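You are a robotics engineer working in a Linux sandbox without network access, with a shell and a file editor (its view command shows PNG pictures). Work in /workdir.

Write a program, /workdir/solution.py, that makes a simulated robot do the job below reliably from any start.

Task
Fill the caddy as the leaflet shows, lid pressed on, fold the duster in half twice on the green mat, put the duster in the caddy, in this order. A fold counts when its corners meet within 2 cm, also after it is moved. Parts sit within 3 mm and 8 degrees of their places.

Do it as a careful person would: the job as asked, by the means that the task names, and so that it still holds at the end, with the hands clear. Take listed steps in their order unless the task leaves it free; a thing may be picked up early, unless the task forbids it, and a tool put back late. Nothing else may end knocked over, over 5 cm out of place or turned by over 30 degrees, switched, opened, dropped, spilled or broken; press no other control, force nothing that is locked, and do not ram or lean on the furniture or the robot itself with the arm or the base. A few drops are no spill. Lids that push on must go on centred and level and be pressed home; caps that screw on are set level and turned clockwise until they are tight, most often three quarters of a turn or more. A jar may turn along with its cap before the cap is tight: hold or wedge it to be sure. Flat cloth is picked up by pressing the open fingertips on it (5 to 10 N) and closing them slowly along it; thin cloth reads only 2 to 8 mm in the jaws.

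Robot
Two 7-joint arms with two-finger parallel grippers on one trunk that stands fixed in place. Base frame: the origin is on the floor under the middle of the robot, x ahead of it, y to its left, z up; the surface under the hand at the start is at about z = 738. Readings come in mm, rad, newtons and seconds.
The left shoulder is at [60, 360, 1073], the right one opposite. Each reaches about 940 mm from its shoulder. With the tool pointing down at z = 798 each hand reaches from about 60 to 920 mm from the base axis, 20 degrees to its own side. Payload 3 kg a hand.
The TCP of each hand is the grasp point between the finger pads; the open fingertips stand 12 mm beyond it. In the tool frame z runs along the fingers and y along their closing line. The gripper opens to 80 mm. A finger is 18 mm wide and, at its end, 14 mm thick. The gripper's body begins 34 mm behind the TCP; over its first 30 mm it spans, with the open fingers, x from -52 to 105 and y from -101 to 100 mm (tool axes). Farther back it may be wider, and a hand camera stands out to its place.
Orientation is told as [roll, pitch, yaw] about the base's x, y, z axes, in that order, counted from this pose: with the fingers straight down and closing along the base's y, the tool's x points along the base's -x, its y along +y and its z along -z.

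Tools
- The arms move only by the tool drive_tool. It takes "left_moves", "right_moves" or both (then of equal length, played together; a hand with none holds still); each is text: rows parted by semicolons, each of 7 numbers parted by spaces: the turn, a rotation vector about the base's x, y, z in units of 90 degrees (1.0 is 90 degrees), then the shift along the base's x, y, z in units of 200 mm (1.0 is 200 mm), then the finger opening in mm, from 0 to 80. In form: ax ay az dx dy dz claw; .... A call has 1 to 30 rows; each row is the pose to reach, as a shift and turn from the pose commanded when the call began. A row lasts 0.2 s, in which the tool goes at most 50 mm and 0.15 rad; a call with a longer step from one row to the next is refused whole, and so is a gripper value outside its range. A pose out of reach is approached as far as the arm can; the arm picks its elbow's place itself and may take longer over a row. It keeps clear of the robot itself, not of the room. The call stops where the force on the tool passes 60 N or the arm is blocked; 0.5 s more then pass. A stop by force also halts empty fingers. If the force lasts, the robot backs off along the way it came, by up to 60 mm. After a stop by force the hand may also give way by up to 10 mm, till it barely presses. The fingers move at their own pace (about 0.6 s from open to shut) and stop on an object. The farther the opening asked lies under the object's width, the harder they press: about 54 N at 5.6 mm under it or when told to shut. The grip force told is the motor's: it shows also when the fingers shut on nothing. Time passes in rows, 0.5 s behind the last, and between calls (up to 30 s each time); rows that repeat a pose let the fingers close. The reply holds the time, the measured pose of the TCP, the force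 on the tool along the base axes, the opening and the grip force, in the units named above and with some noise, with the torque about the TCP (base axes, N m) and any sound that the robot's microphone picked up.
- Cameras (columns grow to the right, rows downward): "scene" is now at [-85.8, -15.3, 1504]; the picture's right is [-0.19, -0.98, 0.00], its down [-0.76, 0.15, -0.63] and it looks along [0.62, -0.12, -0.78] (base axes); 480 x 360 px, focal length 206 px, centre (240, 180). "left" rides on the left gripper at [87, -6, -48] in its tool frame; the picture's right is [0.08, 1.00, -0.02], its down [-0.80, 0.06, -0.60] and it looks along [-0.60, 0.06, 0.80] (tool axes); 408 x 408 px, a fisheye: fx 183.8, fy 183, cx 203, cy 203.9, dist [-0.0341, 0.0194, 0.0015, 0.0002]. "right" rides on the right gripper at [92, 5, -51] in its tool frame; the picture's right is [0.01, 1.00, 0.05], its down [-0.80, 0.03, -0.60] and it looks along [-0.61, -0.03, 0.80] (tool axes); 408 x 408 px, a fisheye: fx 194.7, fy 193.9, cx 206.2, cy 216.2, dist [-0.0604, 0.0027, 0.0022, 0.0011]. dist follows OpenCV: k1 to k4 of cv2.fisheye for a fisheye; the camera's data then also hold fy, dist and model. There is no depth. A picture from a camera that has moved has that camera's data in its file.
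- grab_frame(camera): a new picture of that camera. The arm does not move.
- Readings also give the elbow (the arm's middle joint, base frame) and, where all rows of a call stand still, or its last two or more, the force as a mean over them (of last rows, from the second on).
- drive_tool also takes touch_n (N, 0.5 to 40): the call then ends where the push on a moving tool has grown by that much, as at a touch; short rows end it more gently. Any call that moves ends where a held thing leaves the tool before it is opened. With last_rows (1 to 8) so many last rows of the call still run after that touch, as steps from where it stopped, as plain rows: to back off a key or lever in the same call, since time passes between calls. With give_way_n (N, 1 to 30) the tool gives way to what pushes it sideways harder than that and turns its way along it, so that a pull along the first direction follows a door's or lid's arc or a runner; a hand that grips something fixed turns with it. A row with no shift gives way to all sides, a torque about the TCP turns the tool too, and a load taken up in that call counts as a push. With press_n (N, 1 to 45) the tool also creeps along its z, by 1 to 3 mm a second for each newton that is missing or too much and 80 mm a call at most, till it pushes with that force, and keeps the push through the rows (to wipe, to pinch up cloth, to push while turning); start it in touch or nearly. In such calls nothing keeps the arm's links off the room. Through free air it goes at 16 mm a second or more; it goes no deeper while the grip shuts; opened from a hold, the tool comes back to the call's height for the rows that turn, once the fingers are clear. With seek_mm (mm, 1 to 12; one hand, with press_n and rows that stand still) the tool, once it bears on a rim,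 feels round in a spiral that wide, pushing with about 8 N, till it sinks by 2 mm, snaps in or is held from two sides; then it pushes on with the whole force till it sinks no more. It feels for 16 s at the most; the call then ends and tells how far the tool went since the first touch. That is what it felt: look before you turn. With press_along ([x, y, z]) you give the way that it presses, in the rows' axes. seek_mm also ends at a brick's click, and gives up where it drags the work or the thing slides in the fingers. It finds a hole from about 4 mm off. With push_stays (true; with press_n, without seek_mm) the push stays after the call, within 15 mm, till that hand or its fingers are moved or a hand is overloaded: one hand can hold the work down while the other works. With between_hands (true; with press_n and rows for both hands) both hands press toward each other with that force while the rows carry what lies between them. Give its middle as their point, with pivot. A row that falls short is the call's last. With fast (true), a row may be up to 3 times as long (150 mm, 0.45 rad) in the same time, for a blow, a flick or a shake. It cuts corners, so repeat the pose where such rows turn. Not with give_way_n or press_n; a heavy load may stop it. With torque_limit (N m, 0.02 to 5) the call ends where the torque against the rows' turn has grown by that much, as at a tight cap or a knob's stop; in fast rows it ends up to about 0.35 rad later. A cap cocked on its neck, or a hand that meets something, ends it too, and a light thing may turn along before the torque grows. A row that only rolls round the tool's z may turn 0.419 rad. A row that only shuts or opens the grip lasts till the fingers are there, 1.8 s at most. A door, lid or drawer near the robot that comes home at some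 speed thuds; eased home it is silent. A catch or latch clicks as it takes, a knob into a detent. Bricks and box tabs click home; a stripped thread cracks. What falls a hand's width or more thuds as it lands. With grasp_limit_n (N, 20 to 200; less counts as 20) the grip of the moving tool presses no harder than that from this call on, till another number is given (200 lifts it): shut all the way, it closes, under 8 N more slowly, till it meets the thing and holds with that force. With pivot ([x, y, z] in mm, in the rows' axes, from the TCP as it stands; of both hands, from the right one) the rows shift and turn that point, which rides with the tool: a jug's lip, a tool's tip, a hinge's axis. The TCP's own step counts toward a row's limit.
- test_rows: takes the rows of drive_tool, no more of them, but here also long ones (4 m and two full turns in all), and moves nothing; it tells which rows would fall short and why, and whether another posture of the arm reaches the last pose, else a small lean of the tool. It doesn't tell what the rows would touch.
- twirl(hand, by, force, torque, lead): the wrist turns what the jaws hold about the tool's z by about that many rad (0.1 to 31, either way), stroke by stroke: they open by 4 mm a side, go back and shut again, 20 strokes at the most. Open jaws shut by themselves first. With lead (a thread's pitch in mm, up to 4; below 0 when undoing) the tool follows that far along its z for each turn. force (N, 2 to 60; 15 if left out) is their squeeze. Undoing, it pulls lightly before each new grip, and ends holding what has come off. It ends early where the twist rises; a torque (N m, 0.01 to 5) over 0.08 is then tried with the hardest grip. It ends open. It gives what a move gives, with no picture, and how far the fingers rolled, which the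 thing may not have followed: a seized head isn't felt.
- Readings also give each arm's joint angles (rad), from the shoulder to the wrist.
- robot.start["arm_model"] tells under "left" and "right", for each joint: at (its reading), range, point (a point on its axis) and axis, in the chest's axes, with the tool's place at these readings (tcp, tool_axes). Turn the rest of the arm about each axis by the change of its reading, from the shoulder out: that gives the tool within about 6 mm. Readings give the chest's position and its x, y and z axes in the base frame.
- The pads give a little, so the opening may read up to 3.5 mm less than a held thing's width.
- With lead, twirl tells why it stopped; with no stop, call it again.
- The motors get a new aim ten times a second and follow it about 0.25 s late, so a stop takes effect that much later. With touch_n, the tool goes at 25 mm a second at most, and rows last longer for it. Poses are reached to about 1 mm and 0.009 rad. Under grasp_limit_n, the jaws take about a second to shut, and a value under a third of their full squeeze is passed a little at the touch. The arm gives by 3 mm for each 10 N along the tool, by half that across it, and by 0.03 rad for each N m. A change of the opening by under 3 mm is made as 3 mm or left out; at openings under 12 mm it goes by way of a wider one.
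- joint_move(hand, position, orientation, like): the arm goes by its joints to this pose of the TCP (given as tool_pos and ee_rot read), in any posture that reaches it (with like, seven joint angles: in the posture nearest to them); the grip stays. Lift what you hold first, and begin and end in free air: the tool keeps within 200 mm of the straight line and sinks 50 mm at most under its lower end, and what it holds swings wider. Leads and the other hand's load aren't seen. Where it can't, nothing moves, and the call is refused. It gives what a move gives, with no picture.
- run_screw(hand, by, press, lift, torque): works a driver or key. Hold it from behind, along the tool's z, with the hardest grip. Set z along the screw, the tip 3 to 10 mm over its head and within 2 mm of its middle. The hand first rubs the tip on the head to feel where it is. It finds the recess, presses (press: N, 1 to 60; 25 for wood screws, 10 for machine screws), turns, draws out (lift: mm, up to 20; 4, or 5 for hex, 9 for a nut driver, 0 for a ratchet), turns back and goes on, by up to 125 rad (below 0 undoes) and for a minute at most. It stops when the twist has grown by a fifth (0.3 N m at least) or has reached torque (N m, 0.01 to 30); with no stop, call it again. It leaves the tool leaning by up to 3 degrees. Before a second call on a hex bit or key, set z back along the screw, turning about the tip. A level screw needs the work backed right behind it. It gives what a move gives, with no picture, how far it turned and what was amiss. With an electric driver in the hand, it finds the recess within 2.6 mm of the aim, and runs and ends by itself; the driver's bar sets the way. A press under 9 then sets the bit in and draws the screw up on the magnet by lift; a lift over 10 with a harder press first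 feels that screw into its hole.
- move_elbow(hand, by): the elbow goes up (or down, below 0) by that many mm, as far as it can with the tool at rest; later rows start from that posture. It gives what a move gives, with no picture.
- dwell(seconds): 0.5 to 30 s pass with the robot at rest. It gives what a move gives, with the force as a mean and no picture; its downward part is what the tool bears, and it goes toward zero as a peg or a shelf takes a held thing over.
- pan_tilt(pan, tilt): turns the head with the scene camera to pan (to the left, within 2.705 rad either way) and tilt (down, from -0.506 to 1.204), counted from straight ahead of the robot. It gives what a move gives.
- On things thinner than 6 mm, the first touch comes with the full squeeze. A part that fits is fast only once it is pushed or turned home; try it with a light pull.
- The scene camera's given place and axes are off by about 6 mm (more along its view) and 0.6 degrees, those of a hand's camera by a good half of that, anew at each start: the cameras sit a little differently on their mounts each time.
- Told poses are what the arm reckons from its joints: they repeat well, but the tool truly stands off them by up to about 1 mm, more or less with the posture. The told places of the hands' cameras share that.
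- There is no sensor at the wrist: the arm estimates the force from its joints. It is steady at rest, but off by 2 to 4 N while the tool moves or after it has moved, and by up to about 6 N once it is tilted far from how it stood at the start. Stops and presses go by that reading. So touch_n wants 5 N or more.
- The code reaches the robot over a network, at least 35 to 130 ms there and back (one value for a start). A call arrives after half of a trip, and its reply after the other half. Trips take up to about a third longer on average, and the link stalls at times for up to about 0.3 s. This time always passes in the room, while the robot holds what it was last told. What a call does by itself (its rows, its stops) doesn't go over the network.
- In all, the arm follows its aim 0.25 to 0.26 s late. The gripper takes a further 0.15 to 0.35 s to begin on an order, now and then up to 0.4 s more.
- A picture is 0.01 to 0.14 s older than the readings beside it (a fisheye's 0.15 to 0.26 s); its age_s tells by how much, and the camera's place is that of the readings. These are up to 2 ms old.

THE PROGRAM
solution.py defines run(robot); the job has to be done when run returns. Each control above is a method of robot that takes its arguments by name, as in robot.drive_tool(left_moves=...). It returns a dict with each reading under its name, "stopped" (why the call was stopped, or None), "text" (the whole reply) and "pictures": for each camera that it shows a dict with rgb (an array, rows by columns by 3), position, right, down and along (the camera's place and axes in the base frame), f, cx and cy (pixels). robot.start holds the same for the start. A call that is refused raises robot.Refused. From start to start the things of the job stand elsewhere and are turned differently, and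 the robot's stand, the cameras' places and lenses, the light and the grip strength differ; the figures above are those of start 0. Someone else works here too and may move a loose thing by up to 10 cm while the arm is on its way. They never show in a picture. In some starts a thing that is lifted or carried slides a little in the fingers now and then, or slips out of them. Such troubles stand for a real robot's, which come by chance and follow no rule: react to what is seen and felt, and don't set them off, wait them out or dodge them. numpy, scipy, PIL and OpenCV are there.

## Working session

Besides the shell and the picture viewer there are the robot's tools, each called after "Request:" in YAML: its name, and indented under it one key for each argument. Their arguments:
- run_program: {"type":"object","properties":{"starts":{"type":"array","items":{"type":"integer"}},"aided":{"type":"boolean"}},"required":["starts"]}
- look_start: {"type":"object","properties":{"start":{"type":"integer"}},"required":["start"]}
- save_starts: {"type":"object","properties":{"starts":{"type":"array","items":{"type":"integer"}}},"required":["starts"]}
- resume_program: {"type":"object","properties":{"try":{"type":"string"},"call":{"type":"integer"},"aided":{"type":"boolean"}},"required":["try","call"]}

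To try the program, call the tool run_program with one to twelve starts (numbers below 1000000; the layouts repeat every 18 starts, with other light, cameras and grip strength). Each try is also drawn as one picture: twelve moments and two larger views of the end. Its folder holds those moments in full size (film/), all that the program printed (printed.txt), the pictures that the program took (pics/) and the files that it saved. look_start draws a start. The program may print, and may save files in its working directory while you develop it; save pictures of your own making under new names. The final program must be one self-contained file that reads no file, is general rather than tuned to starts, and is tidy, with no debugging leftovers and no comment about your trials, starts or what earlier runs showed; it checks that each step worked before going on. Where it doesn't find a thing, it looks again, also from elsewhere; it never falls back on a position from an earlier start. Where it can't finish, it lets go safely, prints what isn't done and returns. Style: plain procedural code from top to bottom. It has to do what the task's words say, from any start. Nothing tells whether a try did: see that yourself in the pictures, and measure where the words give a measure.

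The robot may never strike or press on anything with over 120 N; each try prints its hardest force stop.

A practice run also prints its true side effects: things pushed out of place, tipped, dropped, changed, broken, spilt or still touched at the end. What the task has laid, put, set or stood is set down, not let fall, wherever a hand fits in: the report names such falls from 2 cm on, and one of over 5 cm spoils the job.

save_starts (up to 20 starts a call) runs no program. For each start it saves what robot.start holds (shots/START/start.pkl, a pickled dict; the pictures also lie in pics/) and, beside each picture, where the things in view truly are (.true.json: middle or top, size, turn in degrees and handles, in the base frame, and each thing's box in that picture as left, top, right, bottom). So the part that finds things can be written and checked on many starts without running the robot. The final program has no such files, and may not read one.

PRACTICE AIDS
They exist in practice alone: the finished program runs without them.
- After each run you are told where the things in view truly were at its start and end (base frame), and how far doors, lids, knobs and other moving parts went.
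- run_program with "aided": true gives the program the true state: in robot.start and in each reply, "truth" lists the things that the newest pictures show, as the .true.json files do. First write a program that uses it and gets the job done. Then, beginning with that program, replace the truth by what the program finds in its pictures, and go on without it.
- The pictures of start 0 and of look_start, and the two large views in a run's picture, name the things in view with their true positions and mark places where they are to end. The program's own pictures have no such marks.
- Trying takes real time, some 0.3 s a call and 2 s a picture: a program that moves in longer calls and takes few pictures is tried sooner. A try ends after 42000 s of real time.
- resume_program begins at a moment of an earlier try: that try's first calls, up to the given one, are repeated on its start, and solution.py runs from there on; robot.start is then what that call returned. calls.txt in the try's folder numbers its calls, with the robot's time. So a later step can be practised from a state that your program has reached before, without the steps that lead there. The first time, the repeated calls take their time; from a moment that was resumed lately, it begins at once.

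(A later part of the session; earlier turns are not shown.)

Request:
resume_program:
  try: "050_start4"
  call: 281
  aided: true

```text
start 4: the program crashed; ended at 472 s after 7 calls; force stops 0; side effects: duster is still touched; picture: runs/058_start4/film.png
truly, at the start (base frame, mm): wax tin middle [678.0, -187.0, 757.0], turned 179.0 degrees; wax brush middle [609.0, 47.0, 746.0], turned 157.0 degrees; tin lid middle [693.0, -3.0, 742.0], turned -31.0 degrees; duster middle [422.0, -33.0, 752.0], its own corners [[473.0, 18.0, 737.0], [527.0, -35.0, 750.0], [360.0, -32.0, 737.0], [348.0, 37.0, 737.0]], 25% lying open; green mat top [592.0, -269.0, 736.0], turned -104.0 degrees; caddy top [427.0, -528.0, 742.0], turned -84.0 degrees; caddy middle [389.0, -532.0, 752.0], turned -84.0 degrees; ladder rung middle [320.0, -753.0, 836.0], turned -104.0 degrees; ladder rung middle [375.0, -767.0, 836.0], turned -104.0 degrees; ladder rung middle [265.0, -740.0, 836.0], turned -104.0 degrees; waxing caddy leaflet middle [817.0, -337.0, 863.0], turned -104.0 degrees
truly, at the end (base frame, mm): wax tin middle [273.0, -498.0, 770.0], turned -159.0 degrees; tin lid middle [273.0, -498.0, 789.0], turned 170.0 degrees; duster middle [484.0, 11.0, 743.0], its own corners [[398.0, 190.0, 742.0], [648.0, 103.0, 756.0], [573.0, -172.0, 738.0], [311.0, -70.0, 742.0]], 83% lying open; green mat top [592.0, -269.0, 736.0], turned -104.0 degrees
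Traceback (most recent call last):
  File "solution.py", line 1368, in run
    pinch({h: (corners()[i] - r * out[h], facing(bearing(-out[h]))) for h, i in zip(HANDS, (0, 3))}, op)
    ~~~~~^^^^^^^^^^^^^^^^^^^^^^^^^^^^^^^^^^^^^^^^^^^^^^^^^^^^^^^^^^^^^^^^^^^^^^^^^^^^^^^^^^^^^^^^^^^^^^^
  File "solution.py", line 1039, in pinch
    raise Setback("the fingers did not get hold of the duster")
<run_path>.Setback: the fingers did not get hold of the duster
```

```bash
cd /workdir; cut -c1-200 runs/058_start4/log.txt | head -40; python dev/vis.py raw /tmp/a.png 5 150 1.15 $(ls runs/058_start4/snap* | tail -14)
```

```text
[0 458] variant 36.00 26.00 160.00
[3 460] flat | [[57,158,1],[327,135,15],[322,-148,1],[40,-117,2]] 0.88 [271,284,284,275,405,383]
[7 471] pinched 2.40 0.00 | [[57,158,6],[320,132,20],[313,-152,2],[34,-115,6]] 0.83 [265,282,286,273,402,379]
```

View /tmp/a.png

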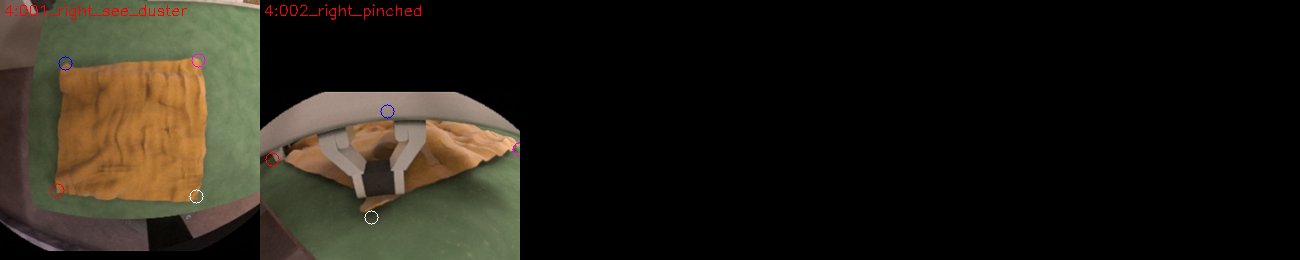

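```bash
cd /workdir && printf "59\n48 30 160\n" > dev/queue.txt
```

```text
(no output)
```

Request:
resume_program:
  try: "050_start4"
  call: 281
  aided: true

```text
start 4: the program ran to its end; ended at 496 s after 30 calls; force stops 0; side effects: none; picture: runs/059_start4/film.png
truly, at the start (base frame, mm): wax tin middle [678.0, -187.0, 757.0], turned 179.0 degrees; wax brush middle [609.0, 47.0, 746.0], turned 157.0 degrees; tin lid middle [693.0, -3.0, 742.0], turned -31.0 degrees; duster middle [422.0, -33.0, 752.0], its own corners [[473.0, 18.0, 737.0], [527.0, -35.0, 750.0], [360.0, -32.0, 737.0], [348.0, 37.0, 737.0]], 25% lying open; green mat top [592.0, -269.0, 736.0], turned -104.0 degrees; caddy top [427.0, -528.0, 742.0], turned -84.0 degrees; caddy middle [389.0, -532.0, 752.0], turned -84.0 degrees; ladder rung middle [320.0, -753.0, 836.0], turned -104.0 degrees; ladder rung middle [375.0, -767.0, 836.0], turned -104.0 degrees; ladder rung middle [265.0, -740.0, 836.0], turned -104.0 degrees; waxing caddy leaflet middle [817.0, -337.0, 863.0], turned -104.0 degrees
truly, at the end (base frame, mm): wax tin middle [273.0, -498.0, 770.0], turned -159.0 degrees; tin lid middle [273.0, -498.0, 789.0], turned 170.0 degrees; duster middle [491.0, 15.0, 743.0], its own corners [[527.0, 161.0, 750.0], [521.0, 170.0, 738.0], [338.0, -51.0, 737.0], [357.0, -45.0, 748.0]], 49% lying open; green mat top [592.0, -269.0, 736.0], turned -104.0 degrees; caddy top [427.0, -529.0, 742.0], turned -84.0 degrees
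```

```bash
cd /workdir; cut -c1-200 runs/059_start4/log.txt | head -40; python dev/vis.py raw /tmp/a.png 5 150 1.15 $(ls runs/059_start4/snap* | tail -14)
```

```text
[0 458] variant 48.00 30.00 160.00
[3 460] flat | [[57,158,1],[327,135,15],[322,-148,1],[40,-117,2]] 0.88 [271,284,284,275,405,383]
[7 469] pinched 2.40 2.00 | [[57,153,17],[318,129,22],[307,-155,2],[46,-115,20]] 0.80 [262,265,285,267,397,365]
[10 472] hang 200.94 | [[59,121,321],[128,153,89],[46,-109,54],[64,-123,324]] 0.21 [244,271,277,244,352,368]
[13 478] dragged | [[215,118,163],[168,167,4],[89,-106,1],[220,-121,167]] 0.46 [173,211,284,239,304,335]
[16 481] near | [[207,151,74],[175,168,4],[86,-101,1],[134,-92,77]] 0.50 [79,90,283,254,289,273]
[19 483] over | [[189,152,33],[182,164,4],[68,-96,1],[105,-86,38]] 0.48 [32,53,284,252,277,264]
[24 488] opened | [[189,161,14],[181,168,1],[56,-91,1],[73,-80,11]] 0.50 [17,22,288,268,285,271]
[27 490] released | [[189,160,14],[181,167,2],[56,-91,1],[73,-80,12]] 0.49 [16,23,287,267,284,271]
```

View /tmp/a.png

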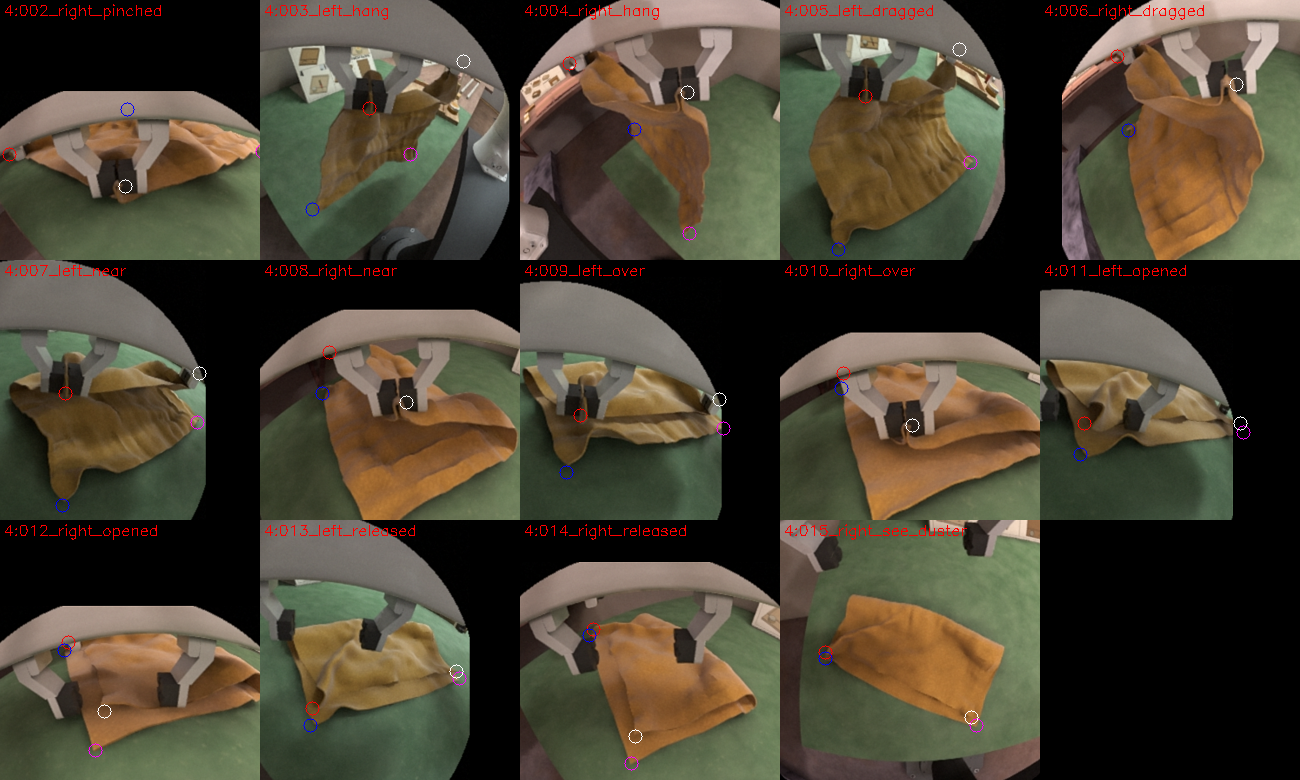

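```bash
cd /workdir && wc -l src/*.py dev/*.py && cat src/a_head.py src/b_motion.py
```

```text
   41 src/a_head.py
  177 src/b_motion.py
  108 src/c_vision.py
  222 src/d_survey.py
  344 src/e_parts.py
  288 src/f_cloth.py
   74 src/f_fold.py
   47 src/g_main.py
  156 dev/base0.py
   11 dev/crop.py
   61 dev/hooks.py
   34 dev/lib.py
    8 dev/maps.py
   15 dev/masks.py
   17 dev/plans.py
   16 dev/sheet.py
    2 dev/sub.py
   46 dev/vis.py
   16 dev/x_cloth.py
   21 dev/x_collect.py
   11 dev/x_full.py
   10 dev/x_parts.py
   20 dev/x_try.py
 1745 total
"""Fill the waxing caddy, fold the duster in half twice and lay it in the caddy.

Lengths are in mm, angles in degrees and places in the base frame.
"""
from types import SimpleNamespace

import cv2
import numpy as np
from scipy import ndimage
from scipy.optimize import least_squares
from scipy.spatial import cKDTree
from scipy.spatial.transform import Rotation

HANDS = ("left", "right")
SIDE = {"left": 1, "right": -1}
SHOULDER = {hand: np.array([60.0, 360.0 * SIDE[hand], 1073.0]) for hand in HANDS}
TOOL_DOWN = np.diag([-1.0, 1.0, -1.0])
UP = np.array([0.0, 0.0, 1.0])
TIP = 12.0  # fingertips beyond the TCP
CAMERA = np.array([90.0, 0.0, -50.0])  # about where a hand camera sits, in tool axes
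BETWEEN_HANDS = (520.0, -60.0)  # a place that both hands reach with ease
PINCH = 44.0  # finger opening from which cloth is pinched up
CELL = 3.0  # mesh of the map of the work place
TALL = 290.0  # height assumed for bulky things that are no part of the job

# Usual sizes of the things; the true ones differ by a factor that is measured.
RADIUS = {"tin": 26.3, "lid": 27.0, "label": 19.5, "recess": 27.0, "hole": 7.6}
HEIGHT = {"tin": 39.0, "lid": 11.0, "closed tin": 43.0, "brush": 20.0, "duster": 45.0,
          "block": 20.0, "wall": 29.0, "tray": 5.5, "recess": 11.3, "hole": 2.0}
CADDY_SIZE = (280.0, 210.0)
IN_CADDY = {"recess": (-105.0, 43.0), "hole": (-105.0, -54.2), "tray": (35.0, 0.0)}  # ahead, to the left
BRUSH_LENGTH, HANDLE_LENGTH = 118.7, 74.0
DUSTER = 290.0

job = SimpleNamespace()  # the robot, its last readings and what has been found


class Setback(Exception):
    """An attempt at a step went wrong."""


# ---------------------------------------------------------------- geometry

def unit(vector):
    return vector / max(np.linalg.norm(vector), 1e-9)


def heading(angle):
    """The level unit vector at this bearing."""
    return np.array([np.cos(np.radians(angle)), np.sin(np.radians(angle)), 0.0])


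def bearing(vector):
    return np.degrees(np.arctan2(vector[1], vector[0]))


def wrap(angle):
    return (angle + 180.0) % 360.0 - 180.0


def apart(a, b):
    """Level distance of two places."""
    return float(np.hypot(a[0] - b[0], a[1] - b[1]))


def above(place, height):
    """The point at this height over the mat."""
    return np.array([place[0], place[1], job.table + height])


def turned(axis, angle):
    return Rotation.from_rotvec(np.radians(angle) * unit(axis)).as_matrix()


def facing(yaw, pitch=0.0, roll=0.0):
    """Tool axes; the hand camera looks along yaw, and a positive pitch raises it."""
    return Rotation.from_euler("xyz", [roll, pitch, yaw], degrees=True).as_matrix() @ TOOL_DOWN


def tilt_and_yaw(hand, point, axes):
    """Split tool axes into a level rotation vector and a yaw within the wrist's range."""
    swing = np.cross(-UP, axes[:, 2])
    tilt = unit(swing) * np.arctan2(np.linalg.norm(swing), -axes[2, 2])
    yaw = bearing(Rotation.from_rotvec(-tilt).apply(-axes[:, 0]))
    middle = bearing(point - SHOULDER[hand]) - 45 * SIDE[hand]
    return tilt, middle + wrap(yaw - middle)


def wrist_twist(hand, point, axes):
    """How far the last joint stands from the middle of its range."""
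    middle = bearing(point - SHOULDER[hand]) - 45 * SIDE[hand]
    return tilt_and_yaw(hand, point, axes)[1] - middle


def reach_left(hand, point, axes):
    """Reach to spare at this pose; below zero the arm can't take it."""
    to_wrist = point - 207 * axes[:, 2] - SHOULDER[hand]
    along = to_wrist @ axes[:, 2]
    stretch = np.hypot(along, np.linalg.norm(to_wrist - along * axes[:, 2]) - 88)
    return min(720 - stretch, (stretch - 140) / 3, 2 * (155 - abs(wrist_twist(hand, point, axes))))


# ---------------------------------------------------------------- motion

def position(hand):
    return np.array(job.readings[hand + "_tool_pos"], float)


def tool_axes(hand):
    return Rotation.from_euler("xyz", job.readings[hand + "_ee_rot"]).as_matrix() @ TOOL_DOWN


def force(hand):
    return np.array(job.readings[hand + "_wrist_force"], float)


def opening(hand):
    return float(job.readings[hand + "_grip_width"])


def row_texts(poses):
    """{hand: [(point, axes, grip), ...]} in the form that drive_tool takes."""
    texts = {}
    for hand, rows in poses.items():
        lines, last = [], np.zeros(3)
        for point, axes, grip in rows:
            turn = Rotation.from_matrix(axes @ tool_axes(hand).T).as_rotvec()
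            last = turn if np.linalg.norm(turn - last) < np.pi else turn - 2 * np.pi * unit(turn)
            numbers = [*last / (np.pi / 2), *(point - position(hand)) / 200, grip]
            lines.append(" ".join(f"{number:.5f}" for number in numbers))
        texts[hand + "_moves"] = "; ".join(lines)
    return texts


def drive(poses, **options):
    """Play {hand: [(point, axes, grip), ...]}, one pose a row; tell why it stopped early."""
    for first in range(0, len(next(iter(poses.values()))), 30):
        part = {hand: rows[first:first + 30] for hand, rows in poses.items()}
        job.readings.update(job.robot.drive_tool(**row_texts(part), **options))
        job.grip.update({hand: rows[-1][2] for hand, rows in part.items()})
        if job.readings["stopped"]:
            break
    return job.readings["stopped"]


def rows_through(stops, step=35.0, grip=None):
    """Rows along straight lines from the present poses through stops, each {hand: (point, axes)}."""
    poses = {hand: [] for hand in stops[0]}
    last = {hand: (position(hand), *tilt_and_yaw(hand, position(hand), tool_axes(hand))) for hand in poses}
    for stop in stops:
        goal = {hand: (point, *tilt_and_yaw(hand, point, axes)) for hand, (point, axes) in stop.items()}
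        count = 1
        for hand in poses:
            way, tilt, yaw = (np.linalg.norm(new - old) for new, old in zip(goal[hand], last[hand]))
            count = max(count, int(np.ceil(max(way / step, (tilt + np.radians(yaw)) / 0.125))))
        for hand in poses:
            for share in np.arange(1, count + 1) / count:
                point, tilt, yaw = (old + share * (new - old) for new, old in zip(goal[hand], last[hand]))
                axes = Rotation.from_rotvec(tilt).as_matrix() @ facing(yaw)
                poses[hand].append((point, axes, job.grip[hand] if grip is None else grip))
        last = goal
    return poses


def move(*stops, step=35.0, hold=0, grip=None, **options):
    poses = rows_through(stops, step, grip)
    return drive({hand: rows + rows[-1:] * hold for hand, rows in poses.items()}, **options)


def arrive(*stops, **options):
    """Move through the stops, and make sure that the hands got to the last one."""
    def miss():
        return max(np.linalg.norm(position(hand) - point) for hand, (point, _) in stops[-1].items())

    stopped = move(*stops, **options)
    if not stopped and miss() > 5:
        stopped = move(stops[-1], **options)
    if stopped or miss() > 10:
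        raise Setback(stopped or "a hand did not get to its place")


def in_reach(*stops):
    """Whether the arms can follow the way through these stops."""
    poses = {hand: rows[::-(1 + len(rows) // 30)][::-1] for hand, rows in rows_through(stops).items()}
    return "fall short" not in job.robot.test_rows(**row_texts(poses))["text"]


def go(hand, point, axes=None, **options):
    return move({hand: (point, tool_axes(hand) if axes is None else axes)}, **options)


def go_exactly(hand, point, axes):
    """Go to a pose and take out what is left of the error."""
    stopped = go(hand, point, axes, hold=1, step=25)
    if not stopped and np.linalg.norm(position(hand) - point) > 0.4:
        stopped = go(hand, point, axes, hold=1)
    return stopped


def shift(hands, offset, **options):
    return move({hand: (position(hand) + offset, tool_axes(hand)) for hand in hands}, **options)


def work_fingers(hands, grips, **options):
    """Stand still while the fingers go through these openings."""
    return drive({hand: [(position(hand), tool_axes(hand), grip) for grip in grips] for hand in hands}, **options)


def touch_down(hand, depth, push=6):
    """Lower the tool until it bears on something; tell whether it did."""
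    return bool(go(hand, position(hand) - depth * UP, step=max(3.0, depth / 29), touch_n=push))


def press_down(hand, push):
    """Push slowly on what lies under the tool until it bears this force; tell whether it did."""
    return bool(go(hand, position(hand) - (8 + 0.7 * push) * UP, step=1.5, touch_n=push))
```

```bash
cd /workdir && cat src/c_vision.py
```

```text
# ---------------------------------------------------------------- pictures

def take_picture(hand):
    """A picture from a hand camera, with its place, its axes and its tint against the mat's."""
    picture = dict(job.robot.grab_frame(camera=hand)["pictures"][hand])
    picture["tool"] = tool_axes(hand)
    picture.update(corrected_camera(picture, job.camera_error[hand]))
    shade = np.log(cv2.GaussianBlur(picture["rgb"].astype(np.float32), (0, 0), 0.7) + 8)
    picture["tint"] = shade[..., [0, 2]] - shade[..., [1]]
    if hand not in job.mat_tint:
        grid = level_grid(above(position(hand), 0), 350, 8)
        tints = sample(picture, grid, "tint")[in_view(picture, grid) & (sample(picture, grid)[..., 1] > 35)]
        greenness = -tints[:, 0] - 0.3 * tints[:, 1]
        job.mat_tint[hand] = np.median(tints[greenness > np.percentile(greenness, 92) - 0.08], axis=0)
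    picture["tint"] -= job.mat_tint[hand]
    return picture


def corrected_camera(picture, error):
    """The camera's place and axes after a shift and a turn (rad), both in tool axes."""
    axes = np.array([picture["right"], picture["down"], picture["along"]], float)
    return {"place": np.array(picture["position"], float) + picture["tool"] @ error[:3],
            "axes": Rotation.from_rotvec(picture["tool"] @ error[3:]).apply(axes)}


def project(picture, points):
    """Pixels (column, row) of points."""
    local = (points - picture["place"]) @ picture["axes"].T
    radius = np.hypot(local[..., 0], local[..., 1]) + 1e-9
    angle = np.minimum(np.arctan2(radius, local[..., 2]), 1.5)
    scale = angle * np.polyval([*picture["dist"][::-1], 1.0], angle ** 2) / radius
    return local[..., :2] * scale[..., None] * [picture["f"], picture["fy"]] + [picture["cx"], picture["cy"]]


def in_view(picture, points):
    """Which points lie in the lens's circle and are not hidden by the hand."""
    size = np.array(picture["rgb"].shape[1::-1])
    local = (points - picture["place"]) @ picture["tool"]
    inside = np.linalg.norm(project(picture, points) - size / 2, axis=-1) < 0.475 * size.min()
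    return inside & (-local[..., 0] < 1.12 * local[..., 2])


def level_grid(centre, half, cell):
    """A square of level points round centre; the first index runs along x, the second along y."""
    steps = np.arange(-round(half / cell), round(half / cell) + 1) * cell
    x, y = np.meshgrid(centre[0] + steps, centre[1] + steps, indexing="ij")
    return np.stack([x, y, np.full_like(x, centre[2])], -1)


def sample(picture, grid, layer="rgb"):
    """What the picture shows at a grid of points."""
    pixels = project(picture, grid).astype(np.float32)
    return cv2.remap(picture[layer].astype(np.float32), pixels[..., 0], pixels[..., 1], cv2.INTER_LINEAR)


def is_mat(tint):
    return (tint[..., 0] < 0.09) & (np.abs(tint[..., 1]) < 0.16)


def is_yellow(tint):
    return (tint[..., 0] > 0.14) & (tint[..., 1] < -0.16)


def redness(tint):
    return tint[..., 0] + 0.8 * np.minimum(tint[..., 1], 0)


def largest_patch(mask):
    labels, count = ndimage.label(mask)
    return labels == 1 + np.bincount(labels.ravel())[1:].argmax() if count else mask


def peak(score):
    return np.unravel_index(score.argmax(), score.shape)


def correlate(image, kernel):
    return cv2.filter2D(image.astype(np.float32), -1, kernel.astype(np.float32))


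def circle_scores(picture, grid, radii):
    """For each radius, how clear (0 to 1) a level circle is round each point of the grid."""
    cell = grid[1, 0, 0] - grid[0, 0, 0]
    view = cv2.GaussianBlur(np.log(sample(picture, grid) + 12), (0, 0), max(0.75 / cell, 0.6))
    slope = np.gradient(view, axis=0) + 1j * np.gradient(view, axis=1)
    edges = in_view(picture, grid) * (slope ** 2).sum(-1) / ((np.abs(slope) ** 2).sum(-1) + 0.002 * cell)
    offsets = level_grid(np.zeros(3), max(radii) + 4 * cell, cell) @ [1, 1j, 0]
    scores = []
    for radius in radii:
        ring = np.exp(-((np.abs(offsets) - radius) / max(cell, 0.7)) ** 2)
        ring = ring / ring.sum() * np.exp(2j * np.angle(offsets))
        scores.append(correlate(edges.real, ring.real) + correlate(edges.imag, ring.imag))
    return np.array(scores)


def find_circle(picture, near, radius, within):
    """The centre of a level circle of about this radius at the height of near, or None."""
    grid = level_grid(near, within + 1.2 * radius + 4, 0.5)
    scores = circle_scores(picture, grid, np.arange(0.82 * radius, 1.2 * radius, 0.5))
    scores *= np.linalg.norm(grid - near, axis=-1) <= within
    if scores.max() < 0.55:
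        return None
    size, i, j = peak(scores)
    window = np.s_[i - 2:i + 3, j - 2:j + 3]
    weight = np.maximum(scores[size][window] - 0.85 * scores.max(), 0)[..., None]
    return (grid[window] * weight).sum((0, 1)) / weight.sum()
```

```bash
cd /workdir && cat src/d_survey.py src/g_main.py
```

```text
# ---------------------------------------------------------------- the work place

def survey():
    """Look over the whole mat with both hand cameras, from other places each time, and map it."""
    job.surveys += 1
    pictures = []
    move({hand: (above(position(hand), max(position(hand)[2] - job.table, 200)), tool_axes(hand)) for hand in HANDS})
    for x, y, spread, pitch in ((690, -160, 230, -8), (560, 60, 230, 0), (470, -70, 350, 15)):
        middle = above((x, y), 380) + 30 * heading(110 * job.surveys)
        move({hand: (middle + [0, spread * SIDE[hand], 0], facing(0, pitch)) for hand in HANDS}, step=45, hold=1, grip=80)
        pictures += [take_picture(hand) for hand in HANDS]
    park(*HANDS)
    map_work_place(pictures)
    return pictures


def park(*hands):
    move({hand: (above((470, 50 + 470 * SIDE[hand]), 330), facing(0)) for hand in hands}, step=45)


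def open_spot(near, room):
    """A spot of bare mat near a place, with this much room round it if there is."""
    space = np.minimum(ndimage.distance_transform_edt(job.free) * CELL, room)
    return above(job.grid[peak(space - 0.15 * np.linalg.norm(job.grid - above(near, 0), axis=-1))], 0)


def feel_table():
    """Find the height of the mat by touch."""
    pictures = survey()
    travel("right", above(open_spot(BETWEEN_HANDS, 130), TIP + 35), facing(0), grip=0)
    if not touch_down("right", 75):
        raise Setback("the mat was not felt")
    job.table = position("right")[2] - TIP
    shift(["right"], 110 * UP, grip=80)
    map_work_place(pictures)


def map_work_place(pictures):
    """Find the mat, its free part, the caddy, the duster, the loose parts and what else is in the way."""
    grid = job.grid = level_grid(above((650, -50), 0), 750, CELL)
    views = [(in_view(picture, grid), sample(picture, grid, "tint")) for picture in pictures]
    looks = np.maximum(sum(seen for seen, _ in views), 1)
    free = sum(seen & is_mat(tint) for seen, tint in views) > 0
    free = job.free = largest_patch(ndimage.binary_opening(free, iterations=2))
    if free.sum() * CELL ** 2 < 350 ** 2:
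        raise Setback("the green mat is not in view")
    corners = cv2.boxPoints(cv2.minAreaRect(grid[free][:, :2].astype(np.float32)))
    job.mat = np.array([above(corner, 0) for corner in corners])
    taken = ~free & (depth_inside(job.mat, grid) > 12) & np.any([seen for seen, _ in views], axis=0)

    if job.caddy is None:
        warmth = np.min([np.where(seen, tint[..., 0], 1) for seen, tint in views], axis=0)
        job.caddy = rough_caddy(grid, free, taken * np.minimum(warmth, 0.4))
    near_mat = ndimage.distance_transform_edt(~free) * CELL < 25
    in_caddy = depth_inside(caddy_outline(), grid) > -15
    likely = taken & (near_mat | in_caddy)
    job.guesses = {}
    for name in ("tin", "lid"):
        level = grid + height_of(name) * UP
        rings = sum(circle_scores(picture, level, [job.scale * RADIUS[name]])[0] for picture in pictures)
        yellow = sum(in_view(picture, level) & is_yellow(sample(picture, level, "tint")) for picture in pictures)
        yellow = np.minimum(ndimage.uniform_filter(yellow / looks, 7), 0.6)
        job.guesses[name] = best_places(grid, likely * yellow * rings / (looks + 0.5))
    level = grid + HEIGHT["brush"] / 2 * UP
    red = sum(in_view(picture, level) * redness(sample(picture, level, "tint")) for picture in pictures) / looks
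    job.guesses["brush"] = best_places(grid, likely * (ndimage.gaussian_filter(red, 1.2) - 0.5 * ndimage.gaussian_filter(red, 8)))

    yellow = sum(seen & is_yellow(tint) for seen, tint in views) / looks > 0.6
    duster = largest_patch(ndimage.binary_opening(ndimage.binary_closing(taken & yellow), iterations=2))
    job.things = {"duster": grid[::2, ::2][duster[::2, ::2]] + HEIGHT["duster"] * UP}
    taken &= ~in_caddy & ~ndimage.binary_dilation(duster, iterations=3)
    bulky = ndimage.binary_opening(taken, iterations=18)
    bulky = ndimage.binary_dilation(bulky, iterations=18, mask=ndimage.binary_opening(taken, iterations=2))
    inward = ndimage.distance_transform_edt(bulky) * CELL
    job.things["others"] = (grid + np.minimum(40 + 3 * inward, TALL)[..., None] * UP)[::3, ::3][bulky[::3, ::3]]
    small = ndimage.binary_opening(taken & ~bulky)
    job.things["parts"] = grid[::2, ::2][small[::2, ::2]] + HEIGHT["tin"] * UP
    sideways = max(job.mat[1] - job.mat[0], job.mat[2] - job.mat[1], key=lambda edge: abs(unit(edge)[1]))
    sideways = sideways * np.sign(sideways @ (job.caddy.centre - job.mat.mean(0)))
    beyond = (grid - job.mat.mean(0) - sideways / 2) @ unit(sideways)
    fence = grid[::4, ::4][((abs(beyond - 62) < 6) & (depth_inside(job.mat, grid) > -70))[::4, ::4]]
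    job.things["beside the mat"] = np.concatenate([fence + height * UP for height in range(20, 221, 40)])


def depth_inside(outline, points):
    """How far points lie inside a convex outline; below zero outside."""
    depths = []
    for corner, following in zip(outline, np.roll(outline, -1, axis=0)):
        normal = unit(np.cross(UP, following - corner))
        depths.append((points - corner) @ normal * np.sign((outline.mean(0) - corner) @ normal))
    return np.min(depths, axis=0)


def rectangle(centre, yaw, length, width):
    return np.array([centre + a * length / 2 * heading(yaw) + b * width / 2 * heading(yaw + 90)
                     for a, b in ((1, 1), (-1, 1), (-1, -1), (1, -1))])


def best_places(grid, score, count=3):
    """The highest peaks of a score, best first."""
    places = []
    for _ in range(count):
        places.append(grid[peak(score)])
        score = np.where(np.linalg.norm(grid - places[-1], axis=-1) < 60, -1, score)
    return places


def rough_caddy(grid, free, warmth):
    """Middle and yaw of the caddy, as the best wood-coloured rectangle of its size with mat round it."""
    offsets = level_grid(np.zeros(3), 230, CELL)
    best = (-np.inf,)
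    for yaw in range(-90, 90, 4):
        depth = depth_inside(rectangle(np.zeros(3), yaw, *CADDY_SIZE), offsets)
        inside, rim = np.clip(depth + 15, 0, 25), np.clip(20 - abs(depth + 20), 0, None)
        score = correlate(free, rim / rim.sum()) + correlate(8 * warmth - 4 * free, inside / inside.sum())
        if score.max() > best[0]:
            best = (score.max(), grid[peak(score)], yaw)
    return SimpleNamespace(centre=best[1], yaw=best[2])


def caddy_outline():
    return rectangle(job.caddy.centre, job.caddy.yaw, *(job.scale * np.array(CADDY_SIZE)))


def caddy_place(name, height=0.0):
    ahead, left = job.scale * np.array(IN_CADDY[name])
    return above(job.caddy.centre + ahead * heading(job.caddy.yaw) + left * heading(job.caddy.yaw + 90), height)


def height_of(name):
    return job.scale * HEIGHT[name]


def forget(place, radius):
    """Take a part off the map of what is in the way."""
    for name in ("parts", "duster"):
        points = job.things[name]
        job.things[name] = points[np.linalg.norm(points[:, :2] - place[:2], axis=1) > radius]


# ---------------------------------------------------------------- keeping clear

def ground(points):
    """Height of the caddy's surface at these places; zero on the mat."""
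    tray = depth_inside(rectangle(caddy_place("tray"), job.caddy.yaw, *[job.scale * CADDY_SIZE[1]] * 2), points)
    return np.select([tray > 9, tray > -3, depth_inside(caddy_outline(), points) > 0],
                     [height_of("tray"), height_of("wall"), height_of("block")], 0.0)


def obstacles():
    """Points on the tops of all things that a hand could meet."""
    grid = level_grid(above(job.caddy.centre, 0), 200, 8).reshape(-1, 3)
    return np.concatenate([(grid + ground(grid)[:, None] * UP)[ground(grid) > 0], *job.things.values(), *job.stowed])


def stow(seat, radius, top):
    """Note that a part stands in the caddy."""
    job.stowed += [level_grid(caddy_place(seat, height), radius, radius / 2).reshape(-1, 3)
                   for height in np.arange(top, 25, -20)]


def hand_boxes(grip, load=None):
    """Fingertips, fingers, body, camera, wrist and load as (low, high) corners in tool axes."""
    return np.array([[[-9, -grip / 2 - 14, -12], [9, grip / 2 + 14, TIP]],
                     [[-13, -grip / 2 - 40, -34], [13, grip / 2 + 40, -12]],
                     [[-45, -101, -120], [40, 101, -34]],
                     [[40, -28, -80], [108, 28, -33]],
                     [[-60, -60, -280], [60, 60, -120]]] + ([load.box] if load else []))


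def clearance(point, axes, boxes, points):
    """Least distance of points from the boxes of a hand at a pose; below zero inside."""
    local = (points - point) @ axes
    local = local[(np.abs(local[:, :2]) < 150).all(1)]
    gaps = np.abs(local[:, None] - boxes.mean(1)) - (boxes[:, 1] - boxes[:, 0]) / 2
    return gaps.max(-1).min(initial=100)


def ranked_poses(hand, choices, grip, load=None):
    """The (point, axes) of choices (point, axes, drawback) that the hand can take, best first."""
    points, boxes, ranked = obstacles(), hand_boxes(grip, load), []
    yaw_now = tilt_and_yaw(hand, position(hand), tool_axes(hand))[1]
    for point, axes, drawback in choices:
        spare = reach_left(hand, point, axes)
        room = clearance(point, axes, boxes, points) if spare > 5 else -np.inf
        if room > -6:
            turn = abs(tilt_and_yaw(hand, point, axes)[1] - yaw_now)
            ranked.append((3 * min(room, 20) + min(spare, 50) - 0.1 * turn - drawback, point, axes))
    return [entry[1:] for entry in sorted(ranked, key=lambda entry: -entry[0])]


def route(hand, point, axes):
    """Stops that lead up, across and down to a pose; a load is carried as low as can be."""
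    load = job.load.get(hand)
    points, boxes = obstacles(), hand_boxes(opening(hand), load)
    ends = [(position(hand), tool_axes(hand)), (point, axes)]
    for rise in (0, 15, 30, 50, 75, 110, 160, 220, 280):
        height = rise + (load.height + 10 if load else 100)
        stops = [{hand: (above(end, max(height, end[2] - job.table)), end_axes)} for end, end_axes in ends]
        across = rows_through(stops)[hand][len(rows_through(stops[:1])[hand]) - 1:]
        if min(clearance(*row[:2], boxes, points) for row in across) > 10:
            break
    return stops + [{hand: (point, axes)}]


def travel(hand, point, axes, **options):
    arrive(*route(hand, point, axes), step=25 if hand in job.load else 40, **options)


def travel_to_best(hand, poses, back=0.0, **options):
    """Go to the first of the poses that the arm can get to, or that far above it; give the pose."""
    for _ in range(10):
        if not poses:
            break
        point, axes = poses[0]
        if in_reach(*route(hand, point + back * UP, axes), {hand: (point, axes)}):
            travel(hand, point + back * UP, axes, **options)
            return point, axes
        poses = sorted(poses[1:], key=lambda pose: np.sum(pose[1] * axes) > 2.85)  # unlike poses first
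    raise Setback(f"a place is out of the {hand} hand's reach")


# ---------------------------------------------------------------- the job

def empty_hands():
    """Put down on the mat whatever is still held, and lift the open hands clear."""
    hanging = [hand for hand in HANDS if hand not in job.load and holds_cloth(hand) and position(hand)[2] > job.table + 18]
    if hanging:
        aside = {hand: (position(hand) - job.edge) @ heading(job.ahead + 90) for hand in hanging}
        move(*({hand: (bench(ahead, aside[hand], height), tool_axes(hand)) for hand in hanging} for ahead, height in ((100, 200), (280, 25))))
    for hand in HANDS:
        if holds(hand):
            try:
                go(hand, above(position(hand), max(position(hand)[2] - job.table + 30, 100)), step=15)
                spot = open_spot(BETWEEN_HANDS, 130)
                choices = [(above(spot, 110), turned(UP, turn) @ job.load[hand].axes, 0) for turn in range(0, 360, 20)]
                travel_to_best(hand, ranked_poses(hand, choices, 80))
                set_down(hand, spot)
            except Setback:
                touch_down(hand, position(hand)[2] - job.table - TIP - 2)
        let_go(hand)
        go(hand, above(position(hand), max(position(hand)[2] - job.table, 200)))


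def persist(step, attempts):
    """Try a step until it has worked."""
    for attempt in range(attempts):
        try:
            return step()
        except (Setback, job.robot.Refused) as setback:
            log('SETBACK', step.__name__, str(setback)[:90])
            empty_hands()
            if attempt == attempts - 1:
                raise


def run(robot):
    vars(job).update(robot=robot, readings=dict(robot.start), grip={hand: 80.0 for hand in HANDS}, load={},
                     camera_error={hand: np.zeros(6) for hand in HANDS}, mat_tint={},
                     table=740.0, scale=1.0, surveys=0, stowed=[], fresh_side=0.0)
    steps = [(find_caddy, 3, "find the caddy"), (seat_tin, 7, "seat the tin"), (close_tin, 7, "press the lid on"),
             (stand_brush, 7, "stand the brush"), (fold_duster, 8, "fold the duster"), (stow_duster, 4, "put the duster in the caddy")]
    for done, (step, attempts, _) in enumerate(steps):
        try:
            persist(step, attempts)
        except (Setback, robot.Refused) as setback:
            print(f"Stopped: {setback}. Not done: {', '.join(words for _, _, words in steps[done:])}.")
            return
    print("The caddy is filled and the folded duster lies in it.")
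```

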